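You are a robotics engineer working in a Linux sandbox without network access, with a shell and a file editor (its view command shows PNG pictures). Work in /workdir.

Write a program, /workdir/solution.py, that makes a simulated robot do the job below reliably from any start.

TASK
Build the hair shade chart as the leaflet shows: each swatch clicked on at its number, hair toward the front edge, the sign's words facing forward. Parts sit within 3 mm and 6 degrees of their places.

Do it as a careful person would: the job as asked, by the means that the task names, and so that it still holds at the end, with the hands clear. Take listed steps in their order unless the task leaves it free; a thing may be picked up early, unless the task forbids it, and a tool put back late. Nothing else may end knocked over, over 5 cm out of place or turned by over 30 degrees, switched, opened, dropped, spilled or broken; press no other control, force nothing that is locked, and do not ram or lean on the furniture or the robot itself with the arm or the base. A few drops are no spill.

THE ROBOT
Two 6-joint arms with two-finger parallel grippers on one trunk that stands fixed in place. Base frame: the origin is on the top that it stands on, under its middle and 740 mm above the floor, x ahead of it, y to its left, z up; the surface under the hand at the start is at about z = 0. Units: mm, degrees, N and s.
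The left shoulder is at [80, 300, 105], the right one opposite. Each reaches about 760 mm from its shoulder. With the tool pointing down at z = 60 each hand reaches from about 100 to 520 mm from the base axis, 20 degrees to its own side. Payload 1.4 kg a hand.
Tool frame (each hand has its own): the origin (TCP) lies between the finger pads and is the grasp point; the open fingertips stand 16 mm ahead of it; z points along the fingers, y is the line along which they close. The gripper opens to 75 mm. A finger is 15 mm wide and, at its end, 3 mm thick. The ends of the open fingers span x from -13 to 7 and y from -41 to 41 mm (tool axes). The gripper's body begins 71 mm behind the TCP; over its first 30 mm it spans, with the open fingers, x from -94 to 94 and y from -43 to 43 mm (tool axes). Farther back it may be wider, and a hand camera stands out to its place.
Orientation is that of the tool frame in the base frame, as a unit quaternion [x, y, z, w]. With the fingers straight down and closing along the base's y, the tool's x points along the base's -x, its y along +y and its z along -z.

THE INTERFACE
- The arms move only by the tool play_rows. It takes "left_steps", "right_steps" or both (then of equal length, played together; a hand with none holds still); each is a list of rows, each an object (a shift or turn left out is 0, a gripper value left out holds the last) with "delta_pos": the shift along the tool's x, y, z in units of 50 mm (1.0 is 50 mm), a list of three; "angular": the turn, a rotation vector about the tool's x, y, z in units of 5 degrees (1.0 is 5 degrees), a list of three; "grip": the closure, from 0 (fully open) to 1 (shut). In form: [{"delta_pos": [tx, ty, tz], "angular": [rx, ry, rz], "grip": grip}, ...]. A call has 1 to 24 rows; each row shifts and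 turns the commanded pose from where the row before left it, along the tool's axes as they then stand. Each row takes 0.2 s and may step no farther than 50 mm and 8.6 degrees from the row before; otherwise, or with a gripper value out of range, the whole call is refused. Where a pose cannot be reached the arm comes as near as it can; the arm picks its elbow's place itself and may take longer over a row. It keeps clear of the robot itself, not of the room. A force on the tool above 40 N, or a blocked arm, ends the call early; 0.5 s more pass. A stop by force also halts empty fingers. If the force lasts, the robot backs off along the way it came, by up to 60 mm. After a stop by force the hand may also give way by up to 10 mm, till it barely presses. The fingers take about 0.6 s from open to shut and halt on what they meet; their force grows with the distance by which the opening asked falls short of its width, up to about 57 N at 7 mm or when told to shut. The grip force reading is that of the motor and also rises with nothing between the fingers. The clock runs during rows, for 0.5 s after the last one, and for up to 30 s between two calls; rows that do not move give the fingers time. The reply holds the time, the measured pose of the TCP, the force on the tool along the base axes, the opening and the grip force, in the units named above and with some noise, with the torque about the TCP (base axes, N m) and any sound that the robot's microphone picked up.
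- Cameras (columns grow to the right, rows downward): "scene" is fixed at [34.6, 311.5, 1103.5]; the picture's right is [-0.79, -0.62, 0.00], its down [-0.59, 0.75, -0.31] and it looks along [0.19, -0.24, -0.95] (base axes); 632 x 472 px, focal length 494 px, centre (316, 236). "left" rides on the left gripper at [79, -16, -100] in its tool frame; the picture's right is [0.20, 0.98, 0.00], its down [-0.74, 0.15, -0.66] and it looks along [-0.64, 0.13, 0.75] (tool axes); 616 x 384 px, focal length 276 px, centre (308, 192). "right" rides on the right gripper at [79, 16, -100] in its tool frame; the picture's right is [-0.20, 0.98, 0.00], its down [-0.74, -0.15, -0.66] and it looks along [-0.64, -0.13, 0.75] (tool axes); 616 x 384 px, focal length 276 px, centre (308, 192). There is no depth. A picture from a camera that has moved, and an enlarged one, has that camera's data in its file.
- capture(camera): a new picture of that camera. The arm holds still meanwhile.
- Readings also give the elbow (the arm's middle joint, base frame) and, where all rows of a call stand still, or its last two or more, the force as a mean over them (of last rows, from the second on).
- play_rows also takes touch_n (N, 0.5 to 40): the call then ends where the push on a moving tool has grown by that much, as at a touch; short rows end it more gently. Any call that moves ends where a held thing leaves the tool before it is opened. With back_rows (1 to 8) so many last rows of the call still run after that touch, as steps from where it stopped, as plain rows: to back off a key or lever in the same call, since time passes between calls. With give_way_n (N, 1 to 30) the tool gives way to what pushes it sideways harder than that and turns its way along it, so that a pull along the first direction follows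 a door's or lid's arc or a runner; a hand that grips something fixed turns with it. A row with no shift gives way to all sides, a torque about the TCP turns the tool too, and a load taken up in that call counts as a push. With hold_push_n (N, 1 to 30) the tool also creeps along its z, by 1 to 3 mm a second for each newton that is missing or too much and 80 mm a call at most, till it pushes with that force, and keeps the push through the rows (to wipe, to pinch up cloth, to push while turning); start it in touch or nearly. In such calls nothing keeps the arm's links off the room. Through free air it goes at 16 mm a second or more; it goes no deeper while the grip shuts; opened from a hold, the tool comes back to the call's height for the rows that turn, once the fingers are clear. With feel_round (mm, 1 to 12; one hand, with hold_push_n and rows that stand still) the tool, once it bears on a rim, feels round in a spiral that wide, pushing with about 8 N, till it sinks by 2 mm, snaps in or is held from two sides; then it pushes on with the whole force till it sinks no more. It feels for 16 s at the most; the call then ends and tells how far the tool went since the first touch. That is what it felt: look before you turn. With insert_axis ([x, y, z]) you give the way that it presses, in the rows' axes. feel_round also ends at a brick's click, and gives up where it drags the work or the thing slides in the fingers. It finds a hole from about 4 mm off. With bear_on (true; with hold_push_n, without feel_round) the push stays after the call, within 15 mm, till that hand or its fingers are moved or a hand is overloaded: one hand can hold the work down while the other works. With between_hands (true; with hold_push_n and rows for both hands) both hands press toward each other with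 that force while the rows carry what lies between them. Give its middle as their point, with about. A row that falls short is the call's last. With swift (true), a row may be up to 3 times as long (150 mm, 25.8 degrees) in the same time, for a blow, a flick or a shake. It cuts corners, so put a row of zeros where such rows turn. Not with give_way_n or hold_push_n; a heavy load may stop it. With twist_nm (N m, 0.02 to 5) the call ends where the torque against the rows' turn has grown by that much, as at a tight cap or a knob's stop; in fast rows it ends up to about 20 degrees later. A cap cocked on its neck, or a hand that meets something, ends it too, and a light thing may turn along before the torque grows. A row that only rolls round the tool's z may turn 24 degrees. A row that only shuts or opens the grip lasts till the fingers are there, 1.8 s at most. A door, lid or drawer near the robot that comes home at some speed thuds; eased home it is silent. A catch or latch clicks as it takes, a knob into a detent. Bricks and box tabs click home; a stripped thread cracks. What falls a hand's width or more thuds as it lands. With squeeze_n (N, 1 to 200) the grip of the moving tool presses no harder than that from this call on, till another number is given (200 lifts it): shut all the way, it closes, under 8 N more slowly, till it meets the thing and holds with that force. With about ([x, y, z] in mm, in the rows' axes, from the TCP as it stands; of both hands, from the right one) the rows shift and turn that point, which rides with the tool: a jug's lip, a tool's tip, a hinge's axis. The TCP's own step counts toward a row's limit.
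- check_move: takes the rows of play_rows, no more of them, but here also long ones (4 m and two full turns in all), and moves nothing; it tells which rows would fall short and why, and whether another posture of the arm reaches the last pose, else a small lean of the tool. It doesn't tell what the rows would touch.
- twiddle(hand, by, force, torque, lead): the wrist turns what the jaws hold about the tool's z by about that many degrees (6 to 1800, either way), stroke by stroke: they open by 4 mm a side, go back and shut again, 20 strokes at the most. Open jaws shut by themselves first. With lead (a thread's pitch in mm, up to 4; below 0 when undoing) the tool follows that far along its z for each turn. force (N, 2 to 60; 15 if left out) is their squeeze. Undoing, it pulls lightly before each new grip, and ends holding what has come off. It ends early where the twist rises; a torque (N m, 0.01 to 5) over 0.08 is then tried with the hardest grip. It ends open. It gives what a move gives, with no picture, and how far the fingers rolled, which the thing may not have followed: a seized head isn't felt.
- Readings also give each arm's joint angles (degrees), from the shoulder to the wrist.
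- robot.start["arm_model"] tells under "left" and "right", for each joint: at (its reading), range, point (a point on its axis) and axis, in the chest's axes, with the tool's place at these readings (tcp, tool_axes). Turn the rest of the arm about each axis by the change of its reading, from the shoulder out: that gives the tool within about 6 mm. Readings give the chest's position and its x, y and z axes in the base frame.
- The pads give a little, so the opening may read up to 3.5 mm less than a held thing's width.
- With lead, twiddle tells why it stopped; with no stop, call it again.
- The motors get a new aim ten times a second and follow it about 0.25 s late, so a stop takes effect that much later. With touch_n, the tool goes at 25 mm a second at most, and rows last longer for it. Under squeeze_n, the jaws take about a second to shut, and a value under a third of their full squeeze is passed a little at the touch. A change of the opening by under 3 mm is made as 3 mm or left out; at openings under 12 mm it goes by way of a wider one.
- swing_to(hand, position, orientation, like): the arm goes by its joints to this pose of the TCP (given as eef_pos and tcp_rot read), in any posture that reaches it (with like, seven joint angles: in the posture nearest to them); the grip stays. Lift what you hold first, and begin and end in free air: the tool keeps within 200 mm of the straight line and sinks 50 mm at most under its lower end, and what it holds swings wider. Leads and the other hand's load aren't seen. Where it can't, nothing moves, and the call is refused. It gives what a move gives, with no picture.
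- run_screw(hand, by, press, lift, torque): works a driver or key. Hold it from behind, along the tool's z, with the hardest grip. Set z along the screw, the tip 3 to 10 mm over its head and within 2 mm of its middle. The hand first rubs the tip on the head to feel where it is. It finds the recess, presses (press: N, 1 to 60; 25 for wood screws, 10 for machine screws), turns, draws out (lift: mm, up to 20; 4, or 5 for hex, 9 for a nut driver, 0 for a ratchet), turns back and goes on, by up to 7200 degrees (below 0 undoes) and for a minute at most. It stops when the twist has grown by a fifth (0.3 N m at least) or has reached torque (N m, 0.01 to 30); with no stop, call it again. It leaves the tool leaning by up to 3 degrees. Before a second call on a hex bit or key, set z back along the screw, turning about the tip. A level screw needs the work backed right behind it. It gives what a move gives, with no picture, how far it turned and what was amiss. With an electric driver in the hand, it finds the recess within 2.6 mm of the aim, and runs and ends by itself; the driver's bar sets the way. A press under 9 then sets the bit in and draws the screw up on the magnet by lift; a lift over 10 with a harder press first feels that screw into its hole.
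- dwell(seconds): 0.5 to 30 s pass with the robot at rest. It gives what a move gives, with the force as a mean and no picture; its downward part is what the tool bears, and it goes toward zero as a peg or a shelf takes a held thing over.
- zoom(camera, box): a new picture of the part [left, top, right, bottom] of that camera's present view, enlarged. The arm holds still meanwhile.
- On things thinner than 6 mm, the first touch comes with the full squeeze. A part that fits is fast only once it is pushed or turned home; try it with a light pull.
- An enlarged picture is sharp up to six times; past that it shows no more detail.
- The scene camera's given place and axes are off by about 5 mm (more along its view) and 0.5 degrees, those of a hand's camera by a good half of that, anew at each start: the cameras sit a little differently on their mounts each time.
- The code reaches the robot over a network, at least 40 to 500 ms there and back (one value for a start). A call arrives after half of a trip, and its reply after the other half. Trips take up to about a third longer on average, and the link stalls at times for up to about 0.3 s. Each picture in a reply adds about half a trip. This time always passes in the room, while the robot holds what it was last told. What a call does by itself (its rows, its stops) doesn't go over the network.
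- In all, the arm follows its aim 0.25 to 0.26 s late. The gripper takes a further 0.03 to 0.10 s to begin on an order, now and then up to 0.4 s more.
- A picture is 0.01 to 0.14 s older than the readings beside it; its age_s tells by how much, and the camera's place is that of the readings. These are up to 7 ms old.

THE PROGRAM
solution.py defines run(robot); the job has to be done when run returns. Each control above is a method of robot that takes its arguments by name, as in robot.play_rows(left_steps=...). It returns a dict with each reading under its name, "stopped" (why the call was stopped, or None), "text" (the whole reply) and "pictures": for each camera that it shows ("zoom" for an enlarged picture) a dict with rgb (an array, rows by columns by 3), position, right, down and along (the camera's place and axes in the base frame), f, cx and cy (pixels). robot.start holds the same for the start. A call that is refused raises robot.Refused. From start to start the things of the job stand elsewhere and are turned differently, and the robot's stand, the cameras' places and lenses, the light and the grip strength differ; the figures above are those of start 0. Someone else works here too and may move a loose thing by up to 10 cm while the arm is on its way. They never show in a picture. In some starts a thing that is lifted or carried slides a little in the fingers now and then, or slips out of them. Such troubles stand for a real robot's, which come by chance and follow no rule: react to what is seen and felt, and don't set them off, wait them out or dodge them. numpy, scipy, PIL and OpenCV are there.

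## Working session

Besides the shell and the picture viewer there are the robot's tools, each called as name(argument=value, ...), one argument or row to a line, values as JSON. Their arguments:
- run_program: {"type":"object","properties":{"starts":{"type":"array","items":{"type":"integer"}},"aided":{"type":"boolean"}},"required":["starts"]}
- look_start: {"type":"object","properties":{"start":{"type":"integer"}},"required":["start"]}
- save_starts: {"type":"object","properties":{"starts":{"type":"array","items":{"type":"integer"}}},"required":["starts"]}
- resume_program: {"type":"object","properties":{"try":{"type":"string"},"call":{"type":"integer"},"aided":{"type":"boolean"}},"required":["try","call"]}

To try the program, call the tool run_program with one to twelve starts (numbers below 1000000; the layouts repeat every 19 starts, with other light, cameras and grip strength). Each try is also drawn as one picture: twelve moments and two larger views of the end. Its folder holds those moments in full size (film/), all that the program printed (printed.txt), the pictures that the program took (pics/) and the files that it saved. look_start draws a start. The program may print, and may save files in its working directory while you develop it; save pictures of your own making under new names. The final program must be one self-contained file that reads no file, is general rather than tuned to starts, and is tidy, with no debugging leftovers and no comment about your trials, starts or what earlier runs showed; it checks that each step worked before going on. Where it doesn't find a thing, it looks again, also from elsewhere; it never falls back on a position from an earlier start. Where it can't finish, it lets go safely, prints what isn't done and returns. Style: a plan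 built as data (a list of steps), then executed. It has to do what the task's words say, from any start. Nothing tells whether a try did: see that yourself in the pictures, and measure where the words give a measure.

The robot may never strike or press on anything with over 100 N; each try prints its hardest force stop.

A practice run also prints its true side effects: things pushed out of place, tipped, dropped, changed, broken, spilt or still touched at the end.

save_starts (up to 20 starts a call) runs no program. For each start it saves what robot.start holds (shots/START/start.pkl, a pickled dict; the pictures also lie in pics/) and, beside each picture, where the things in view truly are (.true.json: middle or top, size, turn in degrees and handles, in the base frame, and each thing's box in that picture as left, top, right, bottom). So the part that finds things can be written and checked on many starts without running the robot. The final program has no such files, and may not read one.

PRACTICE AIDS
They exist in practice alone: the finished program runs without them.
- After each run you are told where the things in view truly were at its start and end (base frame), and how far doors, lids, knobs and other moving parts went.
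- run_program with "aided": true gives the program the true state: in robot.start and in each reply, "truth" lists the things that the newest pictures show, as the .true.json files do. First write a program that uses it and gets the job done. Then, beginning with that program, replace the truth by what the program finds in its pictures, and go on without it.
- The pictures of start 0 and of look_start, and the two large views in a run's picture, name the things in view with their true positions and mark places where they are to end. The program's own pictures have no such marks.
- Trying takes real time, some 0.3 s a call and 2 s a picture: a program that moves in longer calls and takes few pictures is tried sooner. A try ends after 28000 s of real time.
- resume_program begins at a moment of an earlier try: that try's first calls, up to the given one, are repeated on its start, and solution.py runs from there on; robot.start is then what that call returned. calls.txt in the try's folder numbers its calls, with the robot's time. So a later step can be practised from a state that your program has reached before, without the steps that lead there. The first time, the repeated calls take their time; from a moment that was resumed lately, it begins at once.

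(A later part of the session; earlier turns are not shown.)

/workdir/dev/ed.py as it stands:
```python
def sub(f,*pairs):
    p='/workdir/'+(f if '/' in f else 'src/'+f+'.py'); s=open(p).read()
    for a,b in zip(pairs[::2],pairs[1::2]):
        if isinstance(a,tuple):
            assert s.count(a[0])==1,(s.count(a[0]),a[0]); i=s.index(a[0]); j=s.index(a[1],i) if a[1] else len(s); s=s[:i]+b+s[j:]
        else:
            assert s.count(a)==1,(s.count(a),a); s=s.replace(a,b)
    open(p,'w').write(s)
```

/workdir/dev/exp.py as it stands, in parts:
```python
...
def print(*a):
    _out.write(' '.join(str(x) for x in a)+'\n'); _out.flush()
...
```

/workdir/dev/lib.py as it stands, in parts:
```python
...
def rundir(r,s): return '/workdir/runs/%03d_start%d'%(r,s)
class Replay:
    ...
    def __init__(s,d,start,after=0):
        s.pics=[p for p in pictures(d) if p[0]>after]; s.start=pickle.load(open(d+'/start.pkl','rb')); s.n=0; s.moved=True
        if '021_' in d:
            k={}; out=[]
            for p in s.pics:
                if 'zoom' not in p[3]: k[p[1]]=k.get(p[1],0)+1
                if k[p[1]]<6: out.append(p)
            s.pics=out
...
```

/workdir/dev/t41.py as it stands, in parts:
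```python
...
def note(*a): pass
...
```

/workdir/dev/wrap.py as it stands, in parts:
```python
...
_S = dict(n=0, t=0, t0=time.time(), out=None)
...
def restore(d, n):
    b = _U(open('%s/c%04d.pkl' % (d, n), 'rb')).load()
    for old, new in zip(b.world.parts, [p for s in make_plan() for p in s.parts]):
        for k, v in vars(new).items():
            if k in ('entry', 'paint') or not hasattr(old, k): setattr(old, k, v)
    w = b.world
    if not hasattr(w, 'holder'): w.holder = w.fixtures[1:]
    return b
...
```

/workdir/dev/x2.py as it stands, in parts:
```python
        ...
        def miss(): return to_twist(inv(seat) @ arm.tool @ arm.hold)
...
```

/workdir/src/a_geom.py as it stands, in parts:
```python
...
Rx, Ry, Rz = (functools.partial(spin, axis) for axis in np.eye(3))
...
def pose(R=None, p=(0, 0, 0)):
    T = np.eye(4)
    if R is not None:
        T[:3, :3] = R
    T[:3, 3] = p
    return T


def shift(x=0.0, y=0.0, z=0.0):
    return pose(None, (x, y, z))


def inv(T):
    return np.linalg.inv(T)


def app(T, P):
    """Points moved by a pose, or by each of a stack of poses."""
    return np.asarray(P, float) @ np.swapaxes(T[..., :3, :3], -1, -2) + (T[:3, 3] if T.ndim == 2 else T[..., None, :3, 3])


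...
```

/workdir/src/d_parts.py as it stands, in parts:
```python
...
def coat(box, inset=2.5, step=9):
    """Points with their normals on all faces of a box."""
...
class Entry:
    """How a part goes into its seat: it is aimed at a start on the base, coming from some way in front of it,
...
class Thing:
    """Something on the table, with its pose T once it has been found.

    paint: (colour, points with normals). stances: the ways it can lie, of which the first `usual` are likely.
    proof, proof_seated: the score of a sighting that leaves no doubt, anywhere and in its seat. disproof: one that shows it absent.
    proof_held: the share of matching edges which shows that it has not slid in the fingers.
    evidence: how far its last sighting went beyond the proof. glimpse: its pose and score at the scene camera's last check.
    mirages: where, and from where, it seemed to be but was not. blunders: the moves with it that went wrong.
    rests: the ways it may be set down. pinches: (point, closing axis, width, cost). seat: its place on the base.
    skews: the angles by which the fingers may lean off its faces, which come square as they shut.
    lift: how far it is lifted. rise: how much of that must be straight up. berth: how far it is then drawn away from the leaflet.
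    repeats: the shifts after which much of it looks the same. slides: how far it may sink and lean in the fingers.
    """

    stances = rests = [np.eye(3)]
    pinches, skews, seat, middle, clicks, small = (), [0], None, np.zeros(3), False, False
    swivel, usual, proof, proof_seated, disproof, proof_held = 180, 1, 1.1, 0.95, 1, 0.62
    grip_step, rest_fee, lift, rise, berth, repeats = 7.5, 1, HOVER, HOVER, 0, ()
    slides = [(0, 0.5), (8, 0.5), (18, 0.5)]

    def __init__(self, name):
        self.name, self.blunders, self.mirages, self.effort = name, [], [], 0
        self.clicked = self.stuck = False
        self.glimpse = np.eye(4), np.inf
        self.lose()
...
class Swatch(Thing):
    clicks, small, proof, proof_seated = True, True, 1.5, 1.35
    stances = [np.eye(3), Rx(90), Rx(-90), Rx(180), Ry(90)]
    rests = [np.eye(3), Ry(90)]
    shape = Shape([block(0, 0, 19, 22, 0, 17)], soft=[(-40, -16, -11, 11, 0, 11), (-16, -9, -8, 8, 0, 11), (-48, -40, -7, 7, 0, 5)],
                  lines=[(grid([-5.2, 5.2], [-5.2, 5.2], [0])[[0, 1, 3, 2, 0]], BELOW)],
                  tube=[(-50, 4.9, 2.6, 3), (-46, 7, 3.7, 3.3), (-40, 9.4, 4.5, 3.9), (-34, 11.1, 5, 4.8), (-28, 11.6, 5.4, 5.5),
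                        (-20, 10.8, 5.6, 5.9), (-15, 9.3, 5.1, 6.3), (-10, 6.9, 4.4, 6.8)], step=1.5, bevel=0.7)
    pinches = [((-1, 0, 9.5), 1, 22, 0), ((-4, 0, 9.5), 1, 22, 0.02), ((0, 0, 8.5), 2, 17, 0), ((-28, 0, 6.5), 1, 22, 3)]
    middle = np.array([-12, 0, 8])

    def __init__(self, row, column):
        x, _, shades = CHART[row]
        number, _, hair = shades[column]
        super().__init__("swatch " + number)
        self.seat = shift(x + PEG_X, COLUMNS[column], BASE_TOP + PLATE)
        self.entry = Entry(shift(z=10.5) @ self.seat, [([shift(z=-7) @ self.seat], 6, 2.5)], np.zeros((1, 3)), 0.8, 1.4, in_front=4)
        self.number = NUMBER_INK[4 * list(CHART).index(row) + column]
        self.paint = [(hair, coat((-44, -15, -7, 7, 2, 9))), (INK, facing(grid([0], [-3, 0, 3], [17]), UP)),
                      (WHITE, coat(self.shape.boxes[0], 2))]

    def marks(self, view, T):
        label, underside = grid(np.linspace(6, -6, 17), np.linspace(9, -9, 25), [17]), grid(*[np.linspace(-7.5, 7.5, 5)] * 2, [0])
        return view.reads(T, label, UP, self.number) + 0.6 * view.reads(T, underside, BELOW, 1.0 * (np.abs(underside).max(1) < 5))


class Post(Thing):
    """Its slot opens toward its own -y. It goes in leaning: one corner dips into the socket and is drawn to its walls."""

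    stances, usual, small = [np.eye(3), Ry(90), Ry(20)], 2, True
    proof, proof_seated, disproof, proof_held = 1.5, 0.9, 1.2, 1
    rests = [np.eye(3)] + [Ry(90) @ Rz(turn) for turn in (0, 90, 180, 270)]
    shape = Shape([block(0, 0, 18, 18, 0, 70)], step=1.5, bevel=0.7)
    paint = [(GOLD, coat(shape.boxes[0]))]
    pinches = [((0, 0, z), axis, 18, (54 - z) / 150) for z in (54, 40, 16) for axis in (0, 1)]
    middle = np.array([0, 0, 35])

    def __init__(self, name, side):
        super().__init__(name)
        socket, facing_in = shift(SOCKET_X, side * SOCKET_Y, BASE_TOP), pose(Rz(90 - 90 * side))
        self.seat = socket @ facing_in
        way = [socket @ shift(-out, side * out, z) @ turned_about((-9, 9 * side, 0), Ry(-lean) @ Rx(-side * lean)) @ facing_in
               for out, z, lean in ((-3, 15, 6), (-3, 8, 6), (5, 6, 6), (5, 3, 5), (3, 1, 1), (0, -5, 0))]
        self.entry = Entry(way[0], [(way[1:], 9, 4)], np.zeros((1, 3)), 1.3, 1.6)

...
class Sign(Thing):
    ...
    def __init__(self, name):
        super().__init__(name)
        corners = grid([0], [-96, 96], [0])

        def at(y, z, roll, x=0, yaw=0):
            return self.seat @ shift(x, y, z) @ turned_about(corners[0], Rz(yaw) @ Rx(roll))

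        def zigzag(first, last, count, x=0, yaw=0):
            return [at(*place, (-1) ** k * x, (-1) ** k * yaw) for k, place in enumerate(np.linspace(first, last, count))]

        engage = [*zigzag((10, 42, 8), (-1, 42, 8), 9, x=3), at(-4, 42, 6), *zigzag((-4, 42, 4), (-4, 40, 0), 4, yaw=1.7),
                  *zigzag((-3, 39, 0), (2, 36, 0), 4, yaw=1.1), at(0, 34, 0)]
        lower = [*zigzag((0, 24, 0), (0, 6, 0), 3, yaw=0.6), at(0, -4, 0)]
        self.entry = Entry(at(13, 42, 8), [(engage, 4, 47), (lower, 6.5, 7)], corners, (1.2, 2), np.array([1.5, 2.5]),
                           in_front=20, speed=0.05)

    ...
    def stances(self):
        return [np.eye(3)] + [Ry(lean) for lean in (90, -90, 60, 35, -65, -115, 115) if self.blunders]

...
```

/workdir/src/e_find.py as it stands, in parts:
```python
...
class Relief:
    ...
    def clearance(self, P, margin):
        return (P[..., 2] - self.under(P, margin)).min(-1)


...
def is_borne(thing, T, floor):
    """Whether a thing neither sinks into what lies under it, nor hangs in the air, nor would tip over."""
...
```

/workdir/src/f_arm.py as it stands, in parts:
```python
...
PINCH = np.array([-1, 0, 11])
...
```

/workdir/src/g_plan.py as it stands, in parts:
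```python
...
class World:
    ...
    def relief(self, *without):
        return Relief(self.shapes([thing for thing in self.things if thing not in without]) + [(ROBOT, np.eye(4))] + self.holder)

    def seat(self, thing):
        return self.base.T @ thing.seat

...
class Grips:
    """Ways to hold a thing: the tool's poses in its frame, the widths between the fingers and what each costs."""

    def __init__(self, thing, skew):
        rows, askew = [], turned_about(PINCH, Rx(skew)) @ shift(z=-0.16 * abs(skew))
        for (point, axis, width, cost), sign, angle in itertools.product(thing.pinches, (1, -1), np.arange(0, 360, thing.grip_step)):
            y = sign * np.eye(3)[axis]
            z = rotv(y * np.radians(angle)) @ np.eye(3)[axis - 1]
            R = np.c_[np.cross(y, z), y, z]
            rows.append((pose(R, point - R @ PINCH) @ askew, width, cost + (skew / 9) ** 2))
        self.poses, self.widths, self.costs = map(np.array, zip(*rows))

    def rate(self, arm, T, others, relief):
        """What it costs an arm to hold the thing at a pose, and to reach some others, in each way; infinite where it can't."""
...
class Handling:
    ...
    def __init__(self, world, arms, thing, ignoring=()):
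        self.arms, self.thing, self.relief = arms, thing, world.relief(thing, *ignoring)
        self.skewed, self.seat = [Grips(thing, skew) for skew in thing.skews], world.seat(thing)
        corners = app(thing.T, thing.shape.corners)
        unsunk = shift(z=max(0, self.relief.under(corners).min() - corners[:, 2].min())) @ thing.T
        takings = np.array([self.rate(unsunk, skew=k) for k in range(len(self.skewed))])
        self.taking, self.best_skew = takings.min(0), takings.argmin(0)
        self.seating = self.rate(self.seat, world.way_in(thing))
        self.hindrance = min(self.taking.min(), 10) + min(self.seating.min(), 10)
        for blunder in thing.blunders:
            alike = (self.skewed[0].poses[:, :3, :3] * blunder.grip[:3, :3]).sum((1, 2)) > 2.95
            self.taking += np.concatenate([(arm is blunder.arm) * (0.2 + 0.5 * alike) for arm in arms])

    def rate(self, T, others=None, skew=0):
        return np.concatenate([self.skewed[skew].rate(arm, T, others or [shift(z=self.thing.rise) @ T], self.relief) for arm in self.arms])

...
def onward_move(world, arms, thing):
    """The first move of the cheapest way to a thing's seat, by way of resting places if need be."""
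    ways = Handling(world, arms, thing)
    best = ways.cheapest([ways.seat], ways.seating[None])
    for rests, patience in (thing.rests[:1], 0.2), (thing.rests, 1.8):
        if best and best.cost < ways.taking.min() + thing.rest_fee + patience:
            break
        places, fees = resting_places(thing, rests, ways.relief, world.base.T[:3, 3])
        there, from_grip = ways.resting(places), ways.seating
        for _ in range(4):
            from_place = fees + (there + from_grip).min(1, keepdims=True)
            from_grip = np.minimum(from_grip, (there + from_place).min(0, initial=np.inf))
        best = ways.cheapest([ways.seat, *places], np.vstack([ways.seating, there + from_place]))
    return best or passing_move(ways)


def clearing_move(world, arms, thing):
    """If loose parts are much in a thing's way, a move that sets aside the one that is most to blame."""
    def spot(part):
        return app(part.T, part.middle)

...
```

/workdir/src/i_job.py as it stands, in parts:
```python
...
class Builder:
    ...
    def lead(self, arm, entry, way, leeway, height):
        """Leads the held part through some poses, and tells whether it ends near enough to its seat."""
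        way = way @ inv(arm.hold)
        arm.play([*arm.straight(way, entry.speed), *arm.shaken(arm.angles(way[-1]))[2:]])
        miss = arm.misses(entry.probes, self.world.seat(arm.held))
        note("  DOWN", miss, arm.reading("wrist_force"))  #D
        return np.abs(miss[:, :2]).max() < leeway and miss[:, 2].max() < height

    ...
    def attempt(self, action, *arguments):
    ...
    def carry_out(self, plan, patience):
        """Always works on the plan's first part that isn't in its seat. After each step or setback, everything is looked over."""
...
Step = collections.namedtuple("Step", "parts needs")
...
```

```bash
cd /workdir && cat > /tmp/e.py <<'E'
exec(open('/workdir/dev/ed.py').read())
sub('d_parts',
'''    rests: the ways it may be set down. pinches: (point, closing axis, width, cost). seat: its place on the base.
''','''    rests: the ways it may be set down. seat: its place on the base.
    pinches: (point, closing axis, width, cost). makeshifts: further pinches, for when it lies in a tight spot.
''',
'''    pinches, skews, seat, middle, clicks, small = (), [0], None, np.zeros(3), False, False
''','''    pinches, makeshifts, skews, seat, middle, clicks, small = [], [], [0], None, np.zeros(3), False, False
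''',
'''((-28, 0, 6.5), 1, 22, 3)]
''','''((-28, 0, 6.5), 1, 22, 3)]
    makeshifts = ([((-1, 0, z), 1, 22, 3) for z in (4, 13)] + [((0, y, 8.5), 2, 17, 5) for y in (-11, 11)]
                  + [((0, 0, 16.8), 0, 19, 5), ((-20, 0, 7), 0, 59, 6)])
''',
'''for z in (54, 40, 16) for axis in (0, 1)]
''','''for z in (54, 40, 16) for axis in (0, 1)]
    makeshifts = [((x, y, z), int(y == 0), 18, 3) for x, y in 3.5 * Entry.RING[2:6] for z in (7, 40, 63)] + [((0, 0, 35), 2, 70, 6)]
''',
'''[(engage, 4, 47), (lower, 6.5, 7)], corners, (1.2, 2), np.array([1.5, 2.5]),
                           in_front=20, speed=0.05)''','''[(engage, (4, 7), 47), (lower, (6.5, 12), 28)], corners, (1.2, 2),
                           np.array([1.5, 2.5]), in_front=20, speed=0.05)''')
sub('d_parts','''for x, y in 3.5 * Entry.RING[2:6] for z in (7, 40, 63)] + [((0, 0, 35), 2, 70, 6)]''',
'''for x, y in ((-3.5, 0), (3.5, 0), (0, -3.5), (0, 3.5)) for z in (7, 40, 63)]
    makeshifts += [((0, 0, 35), 2, 70, 6)]''')
sub('g_plan',
'''    def __init__(self, thing, skew):
''','''    def __init__(self, pinches, step, skew):
''',
'''itertools.product(thing.pinches, (1, -1), np.arange(0, 360, thing.grip_step))''','''itertools.product(pinches, (1, -1), np.arange(0, 360, step))''',
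'''        self.arms, self.thing, self.relief = arms, thing, world.relief(thing, *ignoring)
        self.skewed, self.seat = [Grips(thing, skew) for skew in thing.skews], world.seat(thing)
''','''        self.arms, self.thing, self.seat, self.relief = arms, thing, world.seat(thing), world.relief(thing, *ignoring)
''',
'''        takings = np.array([self.rate(unsunk, skew=k) for k in range(len(self.skewed))])
''','''        for pinches in thing.pinches, thing.pinches + thing.makeshifts:
            self.skewed = [Grips(pinches, thing.grip_step, skew) for skew in thing.skews]
            takings = np.array([self.rate(unsunk, skew=k) for k in range(len(self.skewed))])
            if takings.min() < 6:
                break
''')
sub('i_job','''return np.abs(miss[:, :2]).max() < leeway and''','''return (np.abs(miss[:, :2]) < leeway).all() and''')
E
python /tmp/e.py; cat > dev/t44.py <<'E'
exec(open('/workdir/dev/lib.py').read())
import multiprocessing as mp
d=rundir(42,308463)
b=restore(d,280); b=b[0] if isinstance(b,tuple) else b
w=b.world
def show(s):
    t=time.process_time(); m=clearing_move(w,b.arms,s) or onward_move(w,b.arms,s)
    return f"{s.name} {np.round(app(inv(w.base.T)@s.T,s.middle))} up {np.round(s.T[2,:3])} -> "+(f"{m.thing.name} {m.arm.hand} {m.cost:.1f} w{m.width} final {m.final} pass {m.then is not None} pinch {np.round(app(m.grip,PINCH),1)} dir {np.round((s.T@m.grip)[:3,2],2)} to {np.round(m.target[:3,3])}" if m else 'NONE')+f" {time.process_time()-t:.0f}s"
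s=[p for p in w.parts if p.name=='swatch 8.3'][0]; print(show(s))
floor=w.floor()
for name in 'swatch 8.3','right post':
    s=[p for p in w.parts if p.name==name][0]; relief=w.relief(s); T0=s.T
    rng=np.random.default_rng(2); cases=[]; g=Grips(s.pinches,7.5,0)
    while len(cases)<12:
        k=rng.integers(len(s.stances)) if rng.random()<.6 else (0 if 'swatch' in name else 1)
        if 'post' in name and k==2: continue
        T=w.base.T@pose(Rz(rng.uniform(0,360) if rng.random()<.6 else rng.choice([0,180])+rng.normal()*8)@s.stances[k],(rng.uniform(-200,150),rng.uniform(-200,-100) if rng.random()<.7 else rng.uniform(-130,130),0))
        P=app(T,np.vstack([coat(bx,0,3)[:,:3] for bx in s.shape.boxes]))
        T=shift(z=-relief.clearance(P,0))@T
        if is_borne(s,T,floor) and min(g.rate(a,T,[shift(z=30)@T],relief).min() for a in b.arms)>99: cases.append(T)
    def one(T):
        s.T=T; return show(s)
    with mp.Pool(2) as p: print('\n'.join(p.map(one,cases)))
    s.T=None
E
time python dev/t44.py
```

```text
swatch 8.3 [   6. -158.    8.] up [0. 0. 1.] -> swatch 8.3 left 6.5 w22 final True pass False pinch [-1.  0. 13.] dir [ 0.26 -0.02 -0.97] to [320.  41.  20.] 12s
swatch 8.3 [ -51. -118.   31.] up [-0. -1.  0.] -> NONE 20s
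swatch 8.3 [ 143. -193.   14.] up [0. 0. 1.] -> swatch 8.3 right 13.5 w59 final False pass False pinch [-20.   0.   7.] dir [-0. -0. -1.] to [ 337. -144.    6.] 12s
swatch 8.3 [-44. 114.  31.] up [-0.  1.  0.] -> swatch 8.3 left 26.2 w17 final False pass False pinch [ 0.  11.   8.5] dir [ 0.28 -0.65 -0.71] to [320. 471.  16.] 13s
swatch 8.3 [ 115. -104.   39.] up [ 0. -1. -0.] -> NONE 18s
swatch 8.3 [-105. -146.    8.] up [-0. -0.  1.] -> swatch 8.3 left 11.3 w19 final False pass False pinch [ 0.   0.  16.8] dir [-0.03 -0.26 -0.97] to [ 280. -124.    6.] 12s
swatch 8.3 [ 138. -127.   27.] up [ 0.  1. -0.] -> NONE 19s
swatch 8.3 [ -13. -146.    8.] up [-0. -0.  1.] -> swatch 8.3 left 11.3 w19 final False pass False pinch [ 0.   0.  16.8] dir [ 0.01 -0.26 -0.97] to [ 280. -124.    6.] 12s
swatch 8.3 [ 115. -148.    8.] up [0. 0. 1.] -> swatch 8.3 right 11.5 w19 final False pass False pinch [ 0.   0.  16.8] dir [ 0.02  0.13 -0.99] to [ 359. -128.    6.] 12s
swatch 8.3 [ -55. -145.   11.] up [ 0.  1. -0.] -> NONE 20s
swatch 8.3 [ 110. -148.    8.] up [0. 0. 1.] -> swatch 8.3 right 11.5 w19 final False pass False pinch [ 0.   0.  16.8] dir [ 0.01  0.13 -0.99] to [ 359. -128.    6.] 14s
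swatch 8.3 [-107. -146.   11.] up [-0. -1. -0.] -> NONE 21s
swatch 8.3 [  49. -148.   11.] up [-0. -1. -0.] -> NONE 22s
right post [122.  23.  25.] up [-1.  0. -0.] -> right post left 15.9 w70 final False pass False pinch [ 0.  0. 35.] dir [ 0.26 -0.   -0.97] to [128.  -6.   9.] 32s
right post [-108. -163.    9.] up [-1.  0.  0.] -> right post right 9.2 w18 final False pass False pinch [-3.5  0.  40. ] dir [ 0.26 -0.   -0.97] to [ 272. -114.   15.] 29s
right post [  -9. -161.    9.] up [-1.  0.  0.] -> right post right 9.2 w18 final False pass False pinch [-3.5  0.  63. ] dir [ 0.26  0.   -0.97] to [ 296. -114.   15.] 34s
right post [  15. -157.    9.] up [-1.  0.  0.] -> right post right 9.2 w18 final False pass False pinch [-3.5  0.  63. ] dir [ 0.26 -0.02 -0.97] to [ 296. -114.   15.] 31s
right post [ -11. -131.   25.] up [-1. -0. -0.] -> right post right 9.3 w18 final False pass False pinch [-3.5  0.   7. ] dir [ 0.26 -0.02 -0.97] to [ 260. -118.   15.] 29s
right post [  98. -132.   25.] up [-1.  0.  0.] -> right post right 8.3 w18 final False pass False pinch [-3.5  0.  63. ] dir [ 0.5   0.02 -0.87] to [ 314. -304.    6.] 30s
right post [ -60. -146.    9.] up [-1. -0. -0.] -> right post right 15.3 w70 final False pass False pinch [ 0.  0. 35.] dir [ 0.01  0.26 -0.97] to [ 272. -114.   15.] 29s
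right post [-121. -165.    9.] up [-1. -0. -0.] -> right post right 9.2 w18 final False pass False pinch [-3.5  0.   7. ] dir [-0.13  0.01 -0.99] to [ 272. -114.   15.] 31s
right post [  49. -132.   25.] up [-1.  0.  0.] -> right post right 9.3 w18 final False pass False pinch [-3.5  0.  40. ] dir [ 0.26 -0.02 -0.97] to [ 296. -114.   15.] 32s
right post [ 105. -131.   25.] up [-1. -0. -0.] -> right post right 9.3 w18 final False pass False pinch [-3.5  0.   7. ] dir [ 0.26  0.03 -0.97] to [ 260. -118.   15.] 31s
right post [-160.   56.    9.] up [-1.  0. -0.] -> right post right 15.8 w70 final False pass False pinch [ 0.  0. 35.] dir [ 0.26 -0.02 -0.97] to [ 323. -184.   15.] 32s
right post [-104. -162.    9.] up [-1.  0.  0.] -> right post right 9.2 w18 final False pass False pinch [-3.5  0.  40. ] dir [ 0.26 -0.   -0.97] to [ 272. -114.   15.] 30s
real	5m19.640s
user	9m45.143s
sys	0m1.416s
```

```bash
cd /workdir && cat > /tmp/e.py <<'E'
exec(open('/workdir/dev/ed.py').read())
sub('g_plan',
'''    for rests, patience in (thing.rests[:1], 0.2), (thing.rests, 1.8):
''','''    as_it_lies = max(thing.stances, key=lambda stance: stance[2] @ thing.T[2, :3])
    for rests, patience in (thing.rests[:1], 0.2), (thing.rests, 1.8), (thing.rests + [as_it_lies], np.inf):
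''')
E
python /tmp/e.py; sed -i "s/for name in 'swatch 8.3','right post':/for name in 'swatch 8.3',:/; s/while len(cases)<12:/while len(cases)<12:/; s/p.map(one,cases)/p.map(one,[T for T in cases if abs(T[2,1])>.5])/" dev/t44.py; time python dev/t44.py; cat mk.sh; cat dev/x1.py; ls dev/x*.py; cat dev/x2.py 2>/dev/null | head -30
```

```text
swatch 8.3 [   6. -158.    8.] up [0. 0. 1.] -> swatch 8.3 left 6.5 w22 final True pass False pinch [-1.  0. 13.] dir [ 0.26 -0.02 -0.97] to [320.  41.  20.] 12s
swatch 8.3 [ -51. -118.   31.] up [-0. -1.  0.] -> swatch 8.3 left 24.4 w17 final False pass False pinch [  0.  -11.    8.5] dir [-0.03 -0.13 -0.99] to [338. 364.  17.] 21s
swatch 8.3 [-44. 114.  31.] up [-0.  1.  0.] -> swatch 8.3 left 26.2 w17 final False pass False pinch [ 0.  11.   8.5] dir [ 0.28 -0.65 -0.71] to [320. 471.  16.] 11s
swatch 8.3 [ 115. -104.   39.] up [ 0. -1. -0.] -> swatch 8.3 right 24.4 w17 final False pass False pinch [  0.  -11.    8.5] dir [ 0.01  0.26 -0.97] to [ 305. -304.   17.] 21s
swatch 8.3 [ 138. -127.   27.] up [ 0.  1. -0.] -> swatch 8.3 left 25.3 w17 final False pass False pinch [ 0.  11.   8.5] dir [ 0.61  0.02 -0.79] to [322. 462.  17.] 21s
swatch 8.3 [ -55. -145.   11.] up [ 0.  1. -0.] -> swatch 8.3 left 24.3 w17 final False pass False pinch [ 0.  11.   8.5] dir [ 0.13 -0.   -0.99] to [322. 462.  17.] 22s
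swatch 8.3 [-107. -146.   11.] up [-0. -1. -0.] -> swatch 8.3 left 24.5 w17 final False pass False pinch [  0.  -11.    8.5] dir [ 0.13  0.02 -0.99] to [340. 478.  17.] 23s
swatch 8.3 [  49. -148.   11.] up [-0. -1. -0.] -> swatch 8.3 left 24.8 w17 final False pass False pinch [  0.  -11.    8.5] dir [ 0.38 -0.   -0.92] to [340. 478.  17.] 24s
#!/bin/bash
# dev build: mk.sh tail.py
cd /workdir; cat src/*.py dev/wrap.py dev/$1 > solution.py; python -m py_compile solution.py
_run = run
def run(robot):
    _S['robot']=robot
    try: _run(robot)
    except Exception: note(traceback.format_exc()); raise
dev/x1.py
dev/x10.py
dev/x2.py
dev/x3.py
dev/x4.py
dev/x5.py
dev/x6.py
dev/x7.py
dev/x8.py
dev/x9.py
def run(robot):
    _S['robot']=robot; _S['n']=120
    try:
        b=restore('/workdir/runs/008_start3',120); b.link.state=robot.start
        arm,R=b.arms; thing=arm.held; seat=b.world.seat(thing)
        for p in b.world.parts:
            if p.seated: p.T=b.world.seat(p)
        # swing test
        r=b.link.call('check_move',right_steps=[{'delta_pos':[0,0,-0.2]},{'delta_pos':[-30,0,0]}]); note(r['text'])
        R.play(R.paced([REST+(3,2,-2,3,3,3)],1)); R.aim=REST+R.droop
        T=R.chain.fk(R.aim)
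        r=b.link.call('swing_to',hand='right',position=list(T[:3,3]),orientation=list(Rotation.from_matrix(T[:3,:3]).as_quat()),like=list(np.insert(R.aim,2,0)))
        note('swing',R.aim-R.q, r['text'][:80], r['text'][-200:])
        R.play(R.shaken(REST)); note('shaken',R.aim-R.q)
        q=np.array([-80,20,60,70,90,60.]); R.play([*R.paced([q],1)]); note('far',R.aim-R.q); R.play(R.shaken(q)); note('far shaken',R.aim-R.q)
        def miss(): return to_twist(inv(seat) @ arm.tool @ arm.hold)
        def over(x,y,h): return seat @ shift(x,y,h) @ inv(arm.hold)
        b.travel(arm, over(0,0,19)); b.eyes.in_hand(b.eyes.look(arm,b.world.chart()),arm); note('miss',miss())
        for x,y in ((0,1.3),(0,-1.3),(0,2.2),(0,-2.2),(0,3.2),(-1.3,0),(-2.2,0),(-3.2,0),(0,0)):
            arm.settle(over(x,y,11),0.5); b.eyes.look(arm,b.world.chart()); note('TRY',x,y,miss())
            m=miss(); arm.glide(over(x,y,-1),0.1); note('  down',miss(),arm.reading('wrist_force'))
            if x or y: arm.glide(over(x,y,12),0.2)
        b.eyes.look(arm,b.world.chart()); note('  seen',miss())
        b.let_go(arm); b.eyes.lying(b.eyes.look(arm,b.world.chart()),thing); note('RESULT',to_twist(inv(seat)@thing.T))
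        tip=lambda h: pose(over(0,0,0)[:3,:3],app(seat,(0,0,17+h)))@shift(-1,0,-16)
        arm.grip(0); arm.settle(tip(4),1,2); arm.glide(tip(-2),0.1); note('touch',to_twist(inv(tip(0))@arm.tool),arm.reading('wrist_force'),arm.width)
        for force in (10,14,18,22,28):
            q=arm.angles(tip(-1))+arm.push(np.array([0,0,-force]),app(arm.tool,(1,0,16)))
            arm.play(arm.paced([q],0.3)); note('press',force,to_twist(inv(tip(0))@arm.tool),arm.reading('wrist_force'),arm.reading('wrist_torque'))
        snap('press',arm.view(),b.world.shapes())
real	1m35.481s
user	2m39.068s
sys	0m0.280s
```

```bash
cd /workdir && cat dev/x10.py; grep -n -A14 "^def restore" dev/wrap.py; grep -n -A8 "^def checkpoint" dev/wrap.py; sed -n '276,284p' runs/042_start308463/calls.txt | cut -c1-120
```

```text
def run(robot):
    import re
    _S['robot']=robot; rng=np.random.default_rng(0); link=Link(robot); data=[]
    for hand in ('right','left'):
        arm=Arm(link,hand); arm.anchor(); ch=arm.chain; note(ch.limits)
        for k in range(170 if hand=='right' else 60):
            T=pose(Rz(rng.uniform(-130,130))@Ry(rng.uniform(-45,45))@Rx(rng.uniform(-10,10))@DOWN,(0,0,rng.uniform(15,130)))
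            if k%2: T[:3,:3]=Rz(rng.uniform(-60,60))@Ry(rng.uniform(-45,10))@DOWN
            turn=pose(Rz(rng.uniform(-90,90)),ch.foot)
            Q=ch.ik(np.array([turn@shift(r)@T for r in np.linspace(290,70,22)]))
            if ch.room(Q[0])<3: continue
            Q=Q[np.cumprod(ch.room(Q)>0)>0]
            P=ch.fk(np.array([arm.aim,(arm.aim+Q[0])/2,*Q]))
            rows=[{"delta_pos": list(x[:3] / 50), "angular": list(x[3:] / 5)} for x in map(to_twist, inv(P[:-1]) @ P[1:])]
            try: r=robot.check_move(**{hand+'_steps':rows})
            except robot.Refused as e: note('refused',e); continue
            data.append((hand,Q,r['text'])); note(k,len(Q),r['text'][:300].replace('\n','|'))
    pickle.dump(data,open('data.pkl','wb'))
    raise SystemError
47:def restore(d, n):
48-    b = _U(open('%s/c%04d.pkl' % (d, n), 'rb')).load()
49-    for old, new in zip(b.world.parts, [p for s in make_plan() for p in s.parts]):
50-        for k, v in vars(new).items():
51-            if k in ('entry', 'paint') or not hasattr(old, k): setattr(old, k, v)
52-    w = b.world
53-    if not hasattr(w, 'holder'): w.holder = w.fixtures[1:]
54-    return b
55-cv2.setNumThreads(1)
56-def wrap(deg):
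57-    return (deg + 180) % 360 - 180
58-
59-
60-def yaw_of(T):
61-    return np.degrees(np.arctan2(T[1, 0] - T[0, 1], T[0, 0] + T[1, 1]))
39:def checkpoint(b, tag):
40-    note('== CHECKPOINT', tag, 'real %.0f cpu %.0f rss %d' % (time.time() - _S['t0'], time.process_time(), __import__('resource').getrusage(0).ru_maxrss/1024))
41-    kept = [t.clues for t in b.world.things]
42-    for t in b.world.things:
43-        if t.seated or not isinstance(t, Post): t.clues = []
44-        for v, _ in t.clues: v._edge_maps = None; v._likeness = {}
45-    with open('c%04d.pkl' % _S['n'], 'wb') as f: _P(f).dump(b)
46-    for t, c in zip(b.world.things, kept): t.clues = c
47-def restore(d, n):
276 608.0 s zoom
277 608.5 s zoom
278 608.9 s zoom
279 617.8 s play_rows
280 621.8 s play_rows
281 634.8 s swing_to
282 635.8 s swing_to
283 638.7 s play_rows
284 641.4 s play_rows
```

```bash
cd /workdir && cat > dev/x11.py <<'E'
def run(robot):
    _S['robot']=robot; _S['n']=280
    try:
        b=restore('/workdir/runs/042_start308463',280); b.link.state=robot.start
        if 'pictures' not in robot.start or 'scene' not in robot.start['pictures']:
            robot.start['pictures']=pickle.load(open('/workdir/runs/042_start308463/start.pkl','rb'))['pictures']
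        P={p.name:p for p in b.world.parts}
        b.carry_out([Step([P['swatch 8.3']],[])],20)
        lying=[p for p in b.world.parts if isinstance(p,Post) and abs(p.T[2,2])<.5]
        for p,pins in [(P['swatch 9.5'],Swatch.makeshifts[4:5]),(P['swatch V2'],Swatch.makeshifts[5:6])]+[(q,m) for q in lying[:1] for m in (Post.makeshifts[-1:],Post.makeshifts[:-1])]:
            p.pinches=[(a,c,d,-3) for a,c,d,_ in pins]+type(p).pinches
            note('FORCED',p.name,pins[0])
            b.attempt(b.advance,p); del p.pinches
            b.attempt(b.take_stock)
            if not isinstance(p,Post): b.carry_out([Step([p],[])],13)
    except Exception: note(traceback.format_exc())
    raise SystemError
E
./mk.sh x11.py
```

```text
(no output)
```

resume_program(
  try="042_start308463",
  call=280,
)

```text
start 308463: the program crashed; ended at 1039 s after 171 calls; force stops 0; side effects: none; picture: runs/043_start308463/film.png
truly, at the start (base frame, mm): chart base middle [339.0, 67.0, 15.0], turned -94.0 degrees; sign post middle [530.0, -294.0, 9.0], turned -1.0 degrees; sign post middle [375.0, -428.0, 9.0], turned -104.0 degrees; chart sign middle [470.0, -240.0, 37.0], turned -90.0 degrees; fashion shade strip middle [335.0, 380.0, 16.0], turned -90.0 degrees; natural shade strip middle [227.0, 380.0, 16.0], turned -90.0 degrees; warm shade strip middle [443.0, 380.0, 16.0], turned -90.0 degrees; hair swatch middle [299.0, -291.0, 14.0], turned -90.0 degrees; hair swatch middle [385.0, -238.0, 14.0], turned -90.0 degrees; hair swatch middle [213.0, -185.0, 14.0], turned -90.0 degrees; hair swatch middle [299.0, -132.0, 14.0], turned -90.0 degrees; hair swatch middle [385.0, -132.0, 14.0], turned -90.0 degrees; hair swatch middle [213.0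, -291.0, 14.0], turned -90.0 degrees; hair swatch middle [299.0, -185.0, 14.0], turned -90.0 degrees; hair swatch middle [297.0, -242.0, 14.0], turned 71.0 degrees; hair swatch middle [213.0, -238.0, 14.0], turned -90.0 degrees
truly, at the end (base frame, mm): chart base middle [339.0, 67.0, 15.0], turned -94.0 degrees; sign post middle [299.0, -314.0, 15.0], turned -46.0 degrees; sign post middle [375.0, -428.0, 9.0], turned -104.0 degrees; chart sign middle [470.0, -240.0, 37.0], turned -90.0 degrees; fashion shade strip middle [235.0, 73.0, 26.0], turned -94.0 degrees; natural shade strip middle [403.0, 63.0, 26.0], turned -94.0 degrees; warm shade strip middle [319.0, 68.0, 26.0], turned -94.0 degrees; hair swatch middle [401.0, 141.0, 29.0], turned -94.0 degrees; hair swatch middle [397.0, 90.0, 29.0], turned -95.0 degrees; hair swatch middle [394.0, 37.0, 29.0], turned -93.0 degrees; hair swatch middle [391.0, -15.0, 29.0], turned -94.0 degrees; hair swatch middle [317.0, 147.0, 29.0], turned -95.0 degrees; hair swatch middle [314.0, 95.0, 29.0], turned -95.0 degrees; hair swatch middle [310.0, 42.0, 29.0], turned -93.0 degrees; hair swatch middle [307.0, -9.0, 29.0], turned -94.0 degrees; hair swatch middle [233.0, 152.0, 29.0], turned -95.0 degrees
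Setback: the fingers missed it
Traceback (most recent call last):
  File "solution.py", line 2159, in run
    raise SystemError
SystemError
```

```bash
cd /workdir && grep -E "FORCED| move |width|DOWN|RESULT|pressed|SETBACK|in hand|SLID|lying" runs/043_start308463/out.txt | cut -c1-160
```

```text
280 0  move left 6.47 True  [319.74 40.85 20.2 ] -3 0 grip [ 0.26 0. -0.97] [-1. 0. 13.]
283 638   lying swatch 8.3 [ 0.52 0.02 -0.33 0.53 -1.58 0.87] [0.61 0.85 0.38]
285 644   width 18.2
288 649   in hand swatch 8.3 [ 0.16 0.18 -0.54 0. -0.61 0.05] [0.18 0.82 0.06]
290 653   in hand swatch 8.3 [-0.26 -0.17 -0.11 0.03 -0.87 -0.04] [ 0.17 0.78 -0.01]
292 660   DOWN [[ 1.16 0.11 -1.2 ]] [0. 0.1 1.6]
295 663   lying swatch 8.3 [-0.17 -0.12 -0.27 0.19 -0.5 0.59] [0.62 0.89 0.37]
295 663   RESULT swatch 8.3 [-0.09 -0.1 -0.27 0.22 -0.49 0.59]
312 695 FORCED swatch 9.5 ((0, 0, 16.8), 0, 19, 5)
312 695  move right -19.83 False  [ 266. -232. 6.] 180 0 grip [ 0. -0.26 -0.97] [ 0. 0. 16.8]
315 702   lying swatch 9.5 [ 0.04 0.51 -0.13 0.48 0.25 -0.54] [0.57 0.83 0.61]
317 708   width 15.6
320 712   in hand swatch 9.5 [-0.26 0.44 1.24 0.01 -0.42 -0.04] [ 0.17 0.61 -0.09]
323 718  move right 1.11 True  [316.53 -11.06 20.2 ] -4 0 grip [ 0.26 0. -0.97] [-4. 0. 9.5]
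325 722   lying swatch 9.5 [-1.13 -1.27 -0.15 -0.12 0.19 -0.71] [0.8 0.88 0.49]
327 728   width 18.6
331 739   in hand swatch 9.5 [-0.59 0.1 0.3 -0.01 -0.97 0.01] [0.51 0.67 0.12]
333 743   in hand swatch 9.5 [ 0.34 -0. -0.41 0.03 0.43 -0.06] [0.54 0.81 0.16]
336 752   DOWN [[ 1.79 -0.69 1.1 ]] [-1.6 -0.3 3.8]
339 756   lying swatch 9.5 [-1.28 0.58 -0.71 0.58 1.15 -0.3 ] [0.8 0.81 0.38]
339 756   RESULT swatch 9.5 [-1.49 0.58 -0.7 0.51 1.18 -0.3 ]
341 764   pressed 24 True
359 799 FORCED swatch V2 ((-20, 0, 7), 0, 59, 6)
359 799  move right -19.77 False  [ 208.81 -251.71 6. ] -140 0 grip [ 0. 0.26 -0.97] [-20. 0. 7.]
362 807   lying swatch V2 [ 0.08 0.33 -0.01 0.63 -0.28 0.6 ] [0.71 0.82 0.22]
364 814   width 51.3
364 814 SETBACK the fingers missed it
384 849  move right 1.72 False  [ 212. -233.61 6. ] 120 0 grip [-0.13 0. -0.99] [-1. 0. 9.5]
387 855   lying swatch V2 [-0.02 -0.12 0.25 -0.38 -0.52 -1.23] [0.81 0.86 0.64]
389 861   width 18.6
393 870   in hand swatch V2 [-0.01 0.13 0.62 -0.01 -0.74 -0.01] [0.59 0.81 0.12]
396 876  move right 0.41 True  [242.35 149.88 20.2 ] -4 0 grip [ 0.38 0. -0.92] [-4. 0. 9.5]
398 879   lying swatch V2 [ 0.55 -0.26 0.3 1.02 0.69 -1.63] [0.76 0.81 0.18]
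400 884   width 18.2
404 893   in hand swatch V2 [ 0.33 -0.02 -0.07 -0.01 -0.14 0.02] [0.18 0.81 0.03]
406 898   in hand swatch V2 [ 0.27 -0.02 -0.24 -0.01 -0.66 0.02] [0.18 0.8 0.08]
407 902   DOWN [[1.08 0.49 0.26]] [0.7 1.1 3.9]
410 905   lying swatch V2 [-0.53 0.28 1.63 0.12 -2.57 -1.08] [0.63 0.91 0.45]
410 905   RESULT swatch V2 [-0.17 0.28 1.64 0.27 -2.55 -1.08]
412 913   pressed 24 True
430 946 FORCED left post ((0, 0, 35), 2, 70, 6)
430 946  move right -6.02 False  [ 293.11 -316.03 15. ] -110 90 grip [0. 0.99 0.13] [ 0. 0. 40.]
433 969   lying left post [ 3.34 -0.42 -3.47 4.31 -1.42 0.06] [0.9 0.87 0.35]
435 978   width 17.5
438 983   in hand left post [ 0.43 -0.61 -1.72 -0.21 0.93 -0.16] [0.66 0.46 0. ]
441 989 FORCED left post ((-3.5, 0, 7), 1, 18, 3)
441 989  move right -24.99 False  [ 296.08 -281.53 15. ] 170 90 grip [0. 0.97 0.26] [ 0. -3.5 63. ]
443 1020   lying left post [ 0.01 -1.54 -1.96 -4.68 2.06 -0.57] [0.96 0.78 0.35]
445 1027   width 17.5
448 1033   in hand left post [ 0.45 -0.8 -0.76 0.2 0.51 0.21] [0.79 0.57 0.35]
```

```bash
cd /workdir && cat > /tmp/e.py <<'E'
exec(open('/workdir/dev/ed.py').read())
sub('d_parts','((-20, 0, 7), 0, 59, 6)','((-18, 0, 7), 0, 55, 6)')
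E
python /tmp/e.py; ./mk.sh x1.py; cp -r src keep/src_044; df -h /workdir | tail -1; python -c "
for s in (259418, 346483, 955309, 399872, 698340, 954789, 374234, 513096, 154127): print(s,s%19)"
```

```text
/dev/vda        252G   23G   59G  29% /
259418 11
346483 18
955309 8
399872 17
698340 14
954789 1
374234 10
513096 1
154127 18
```

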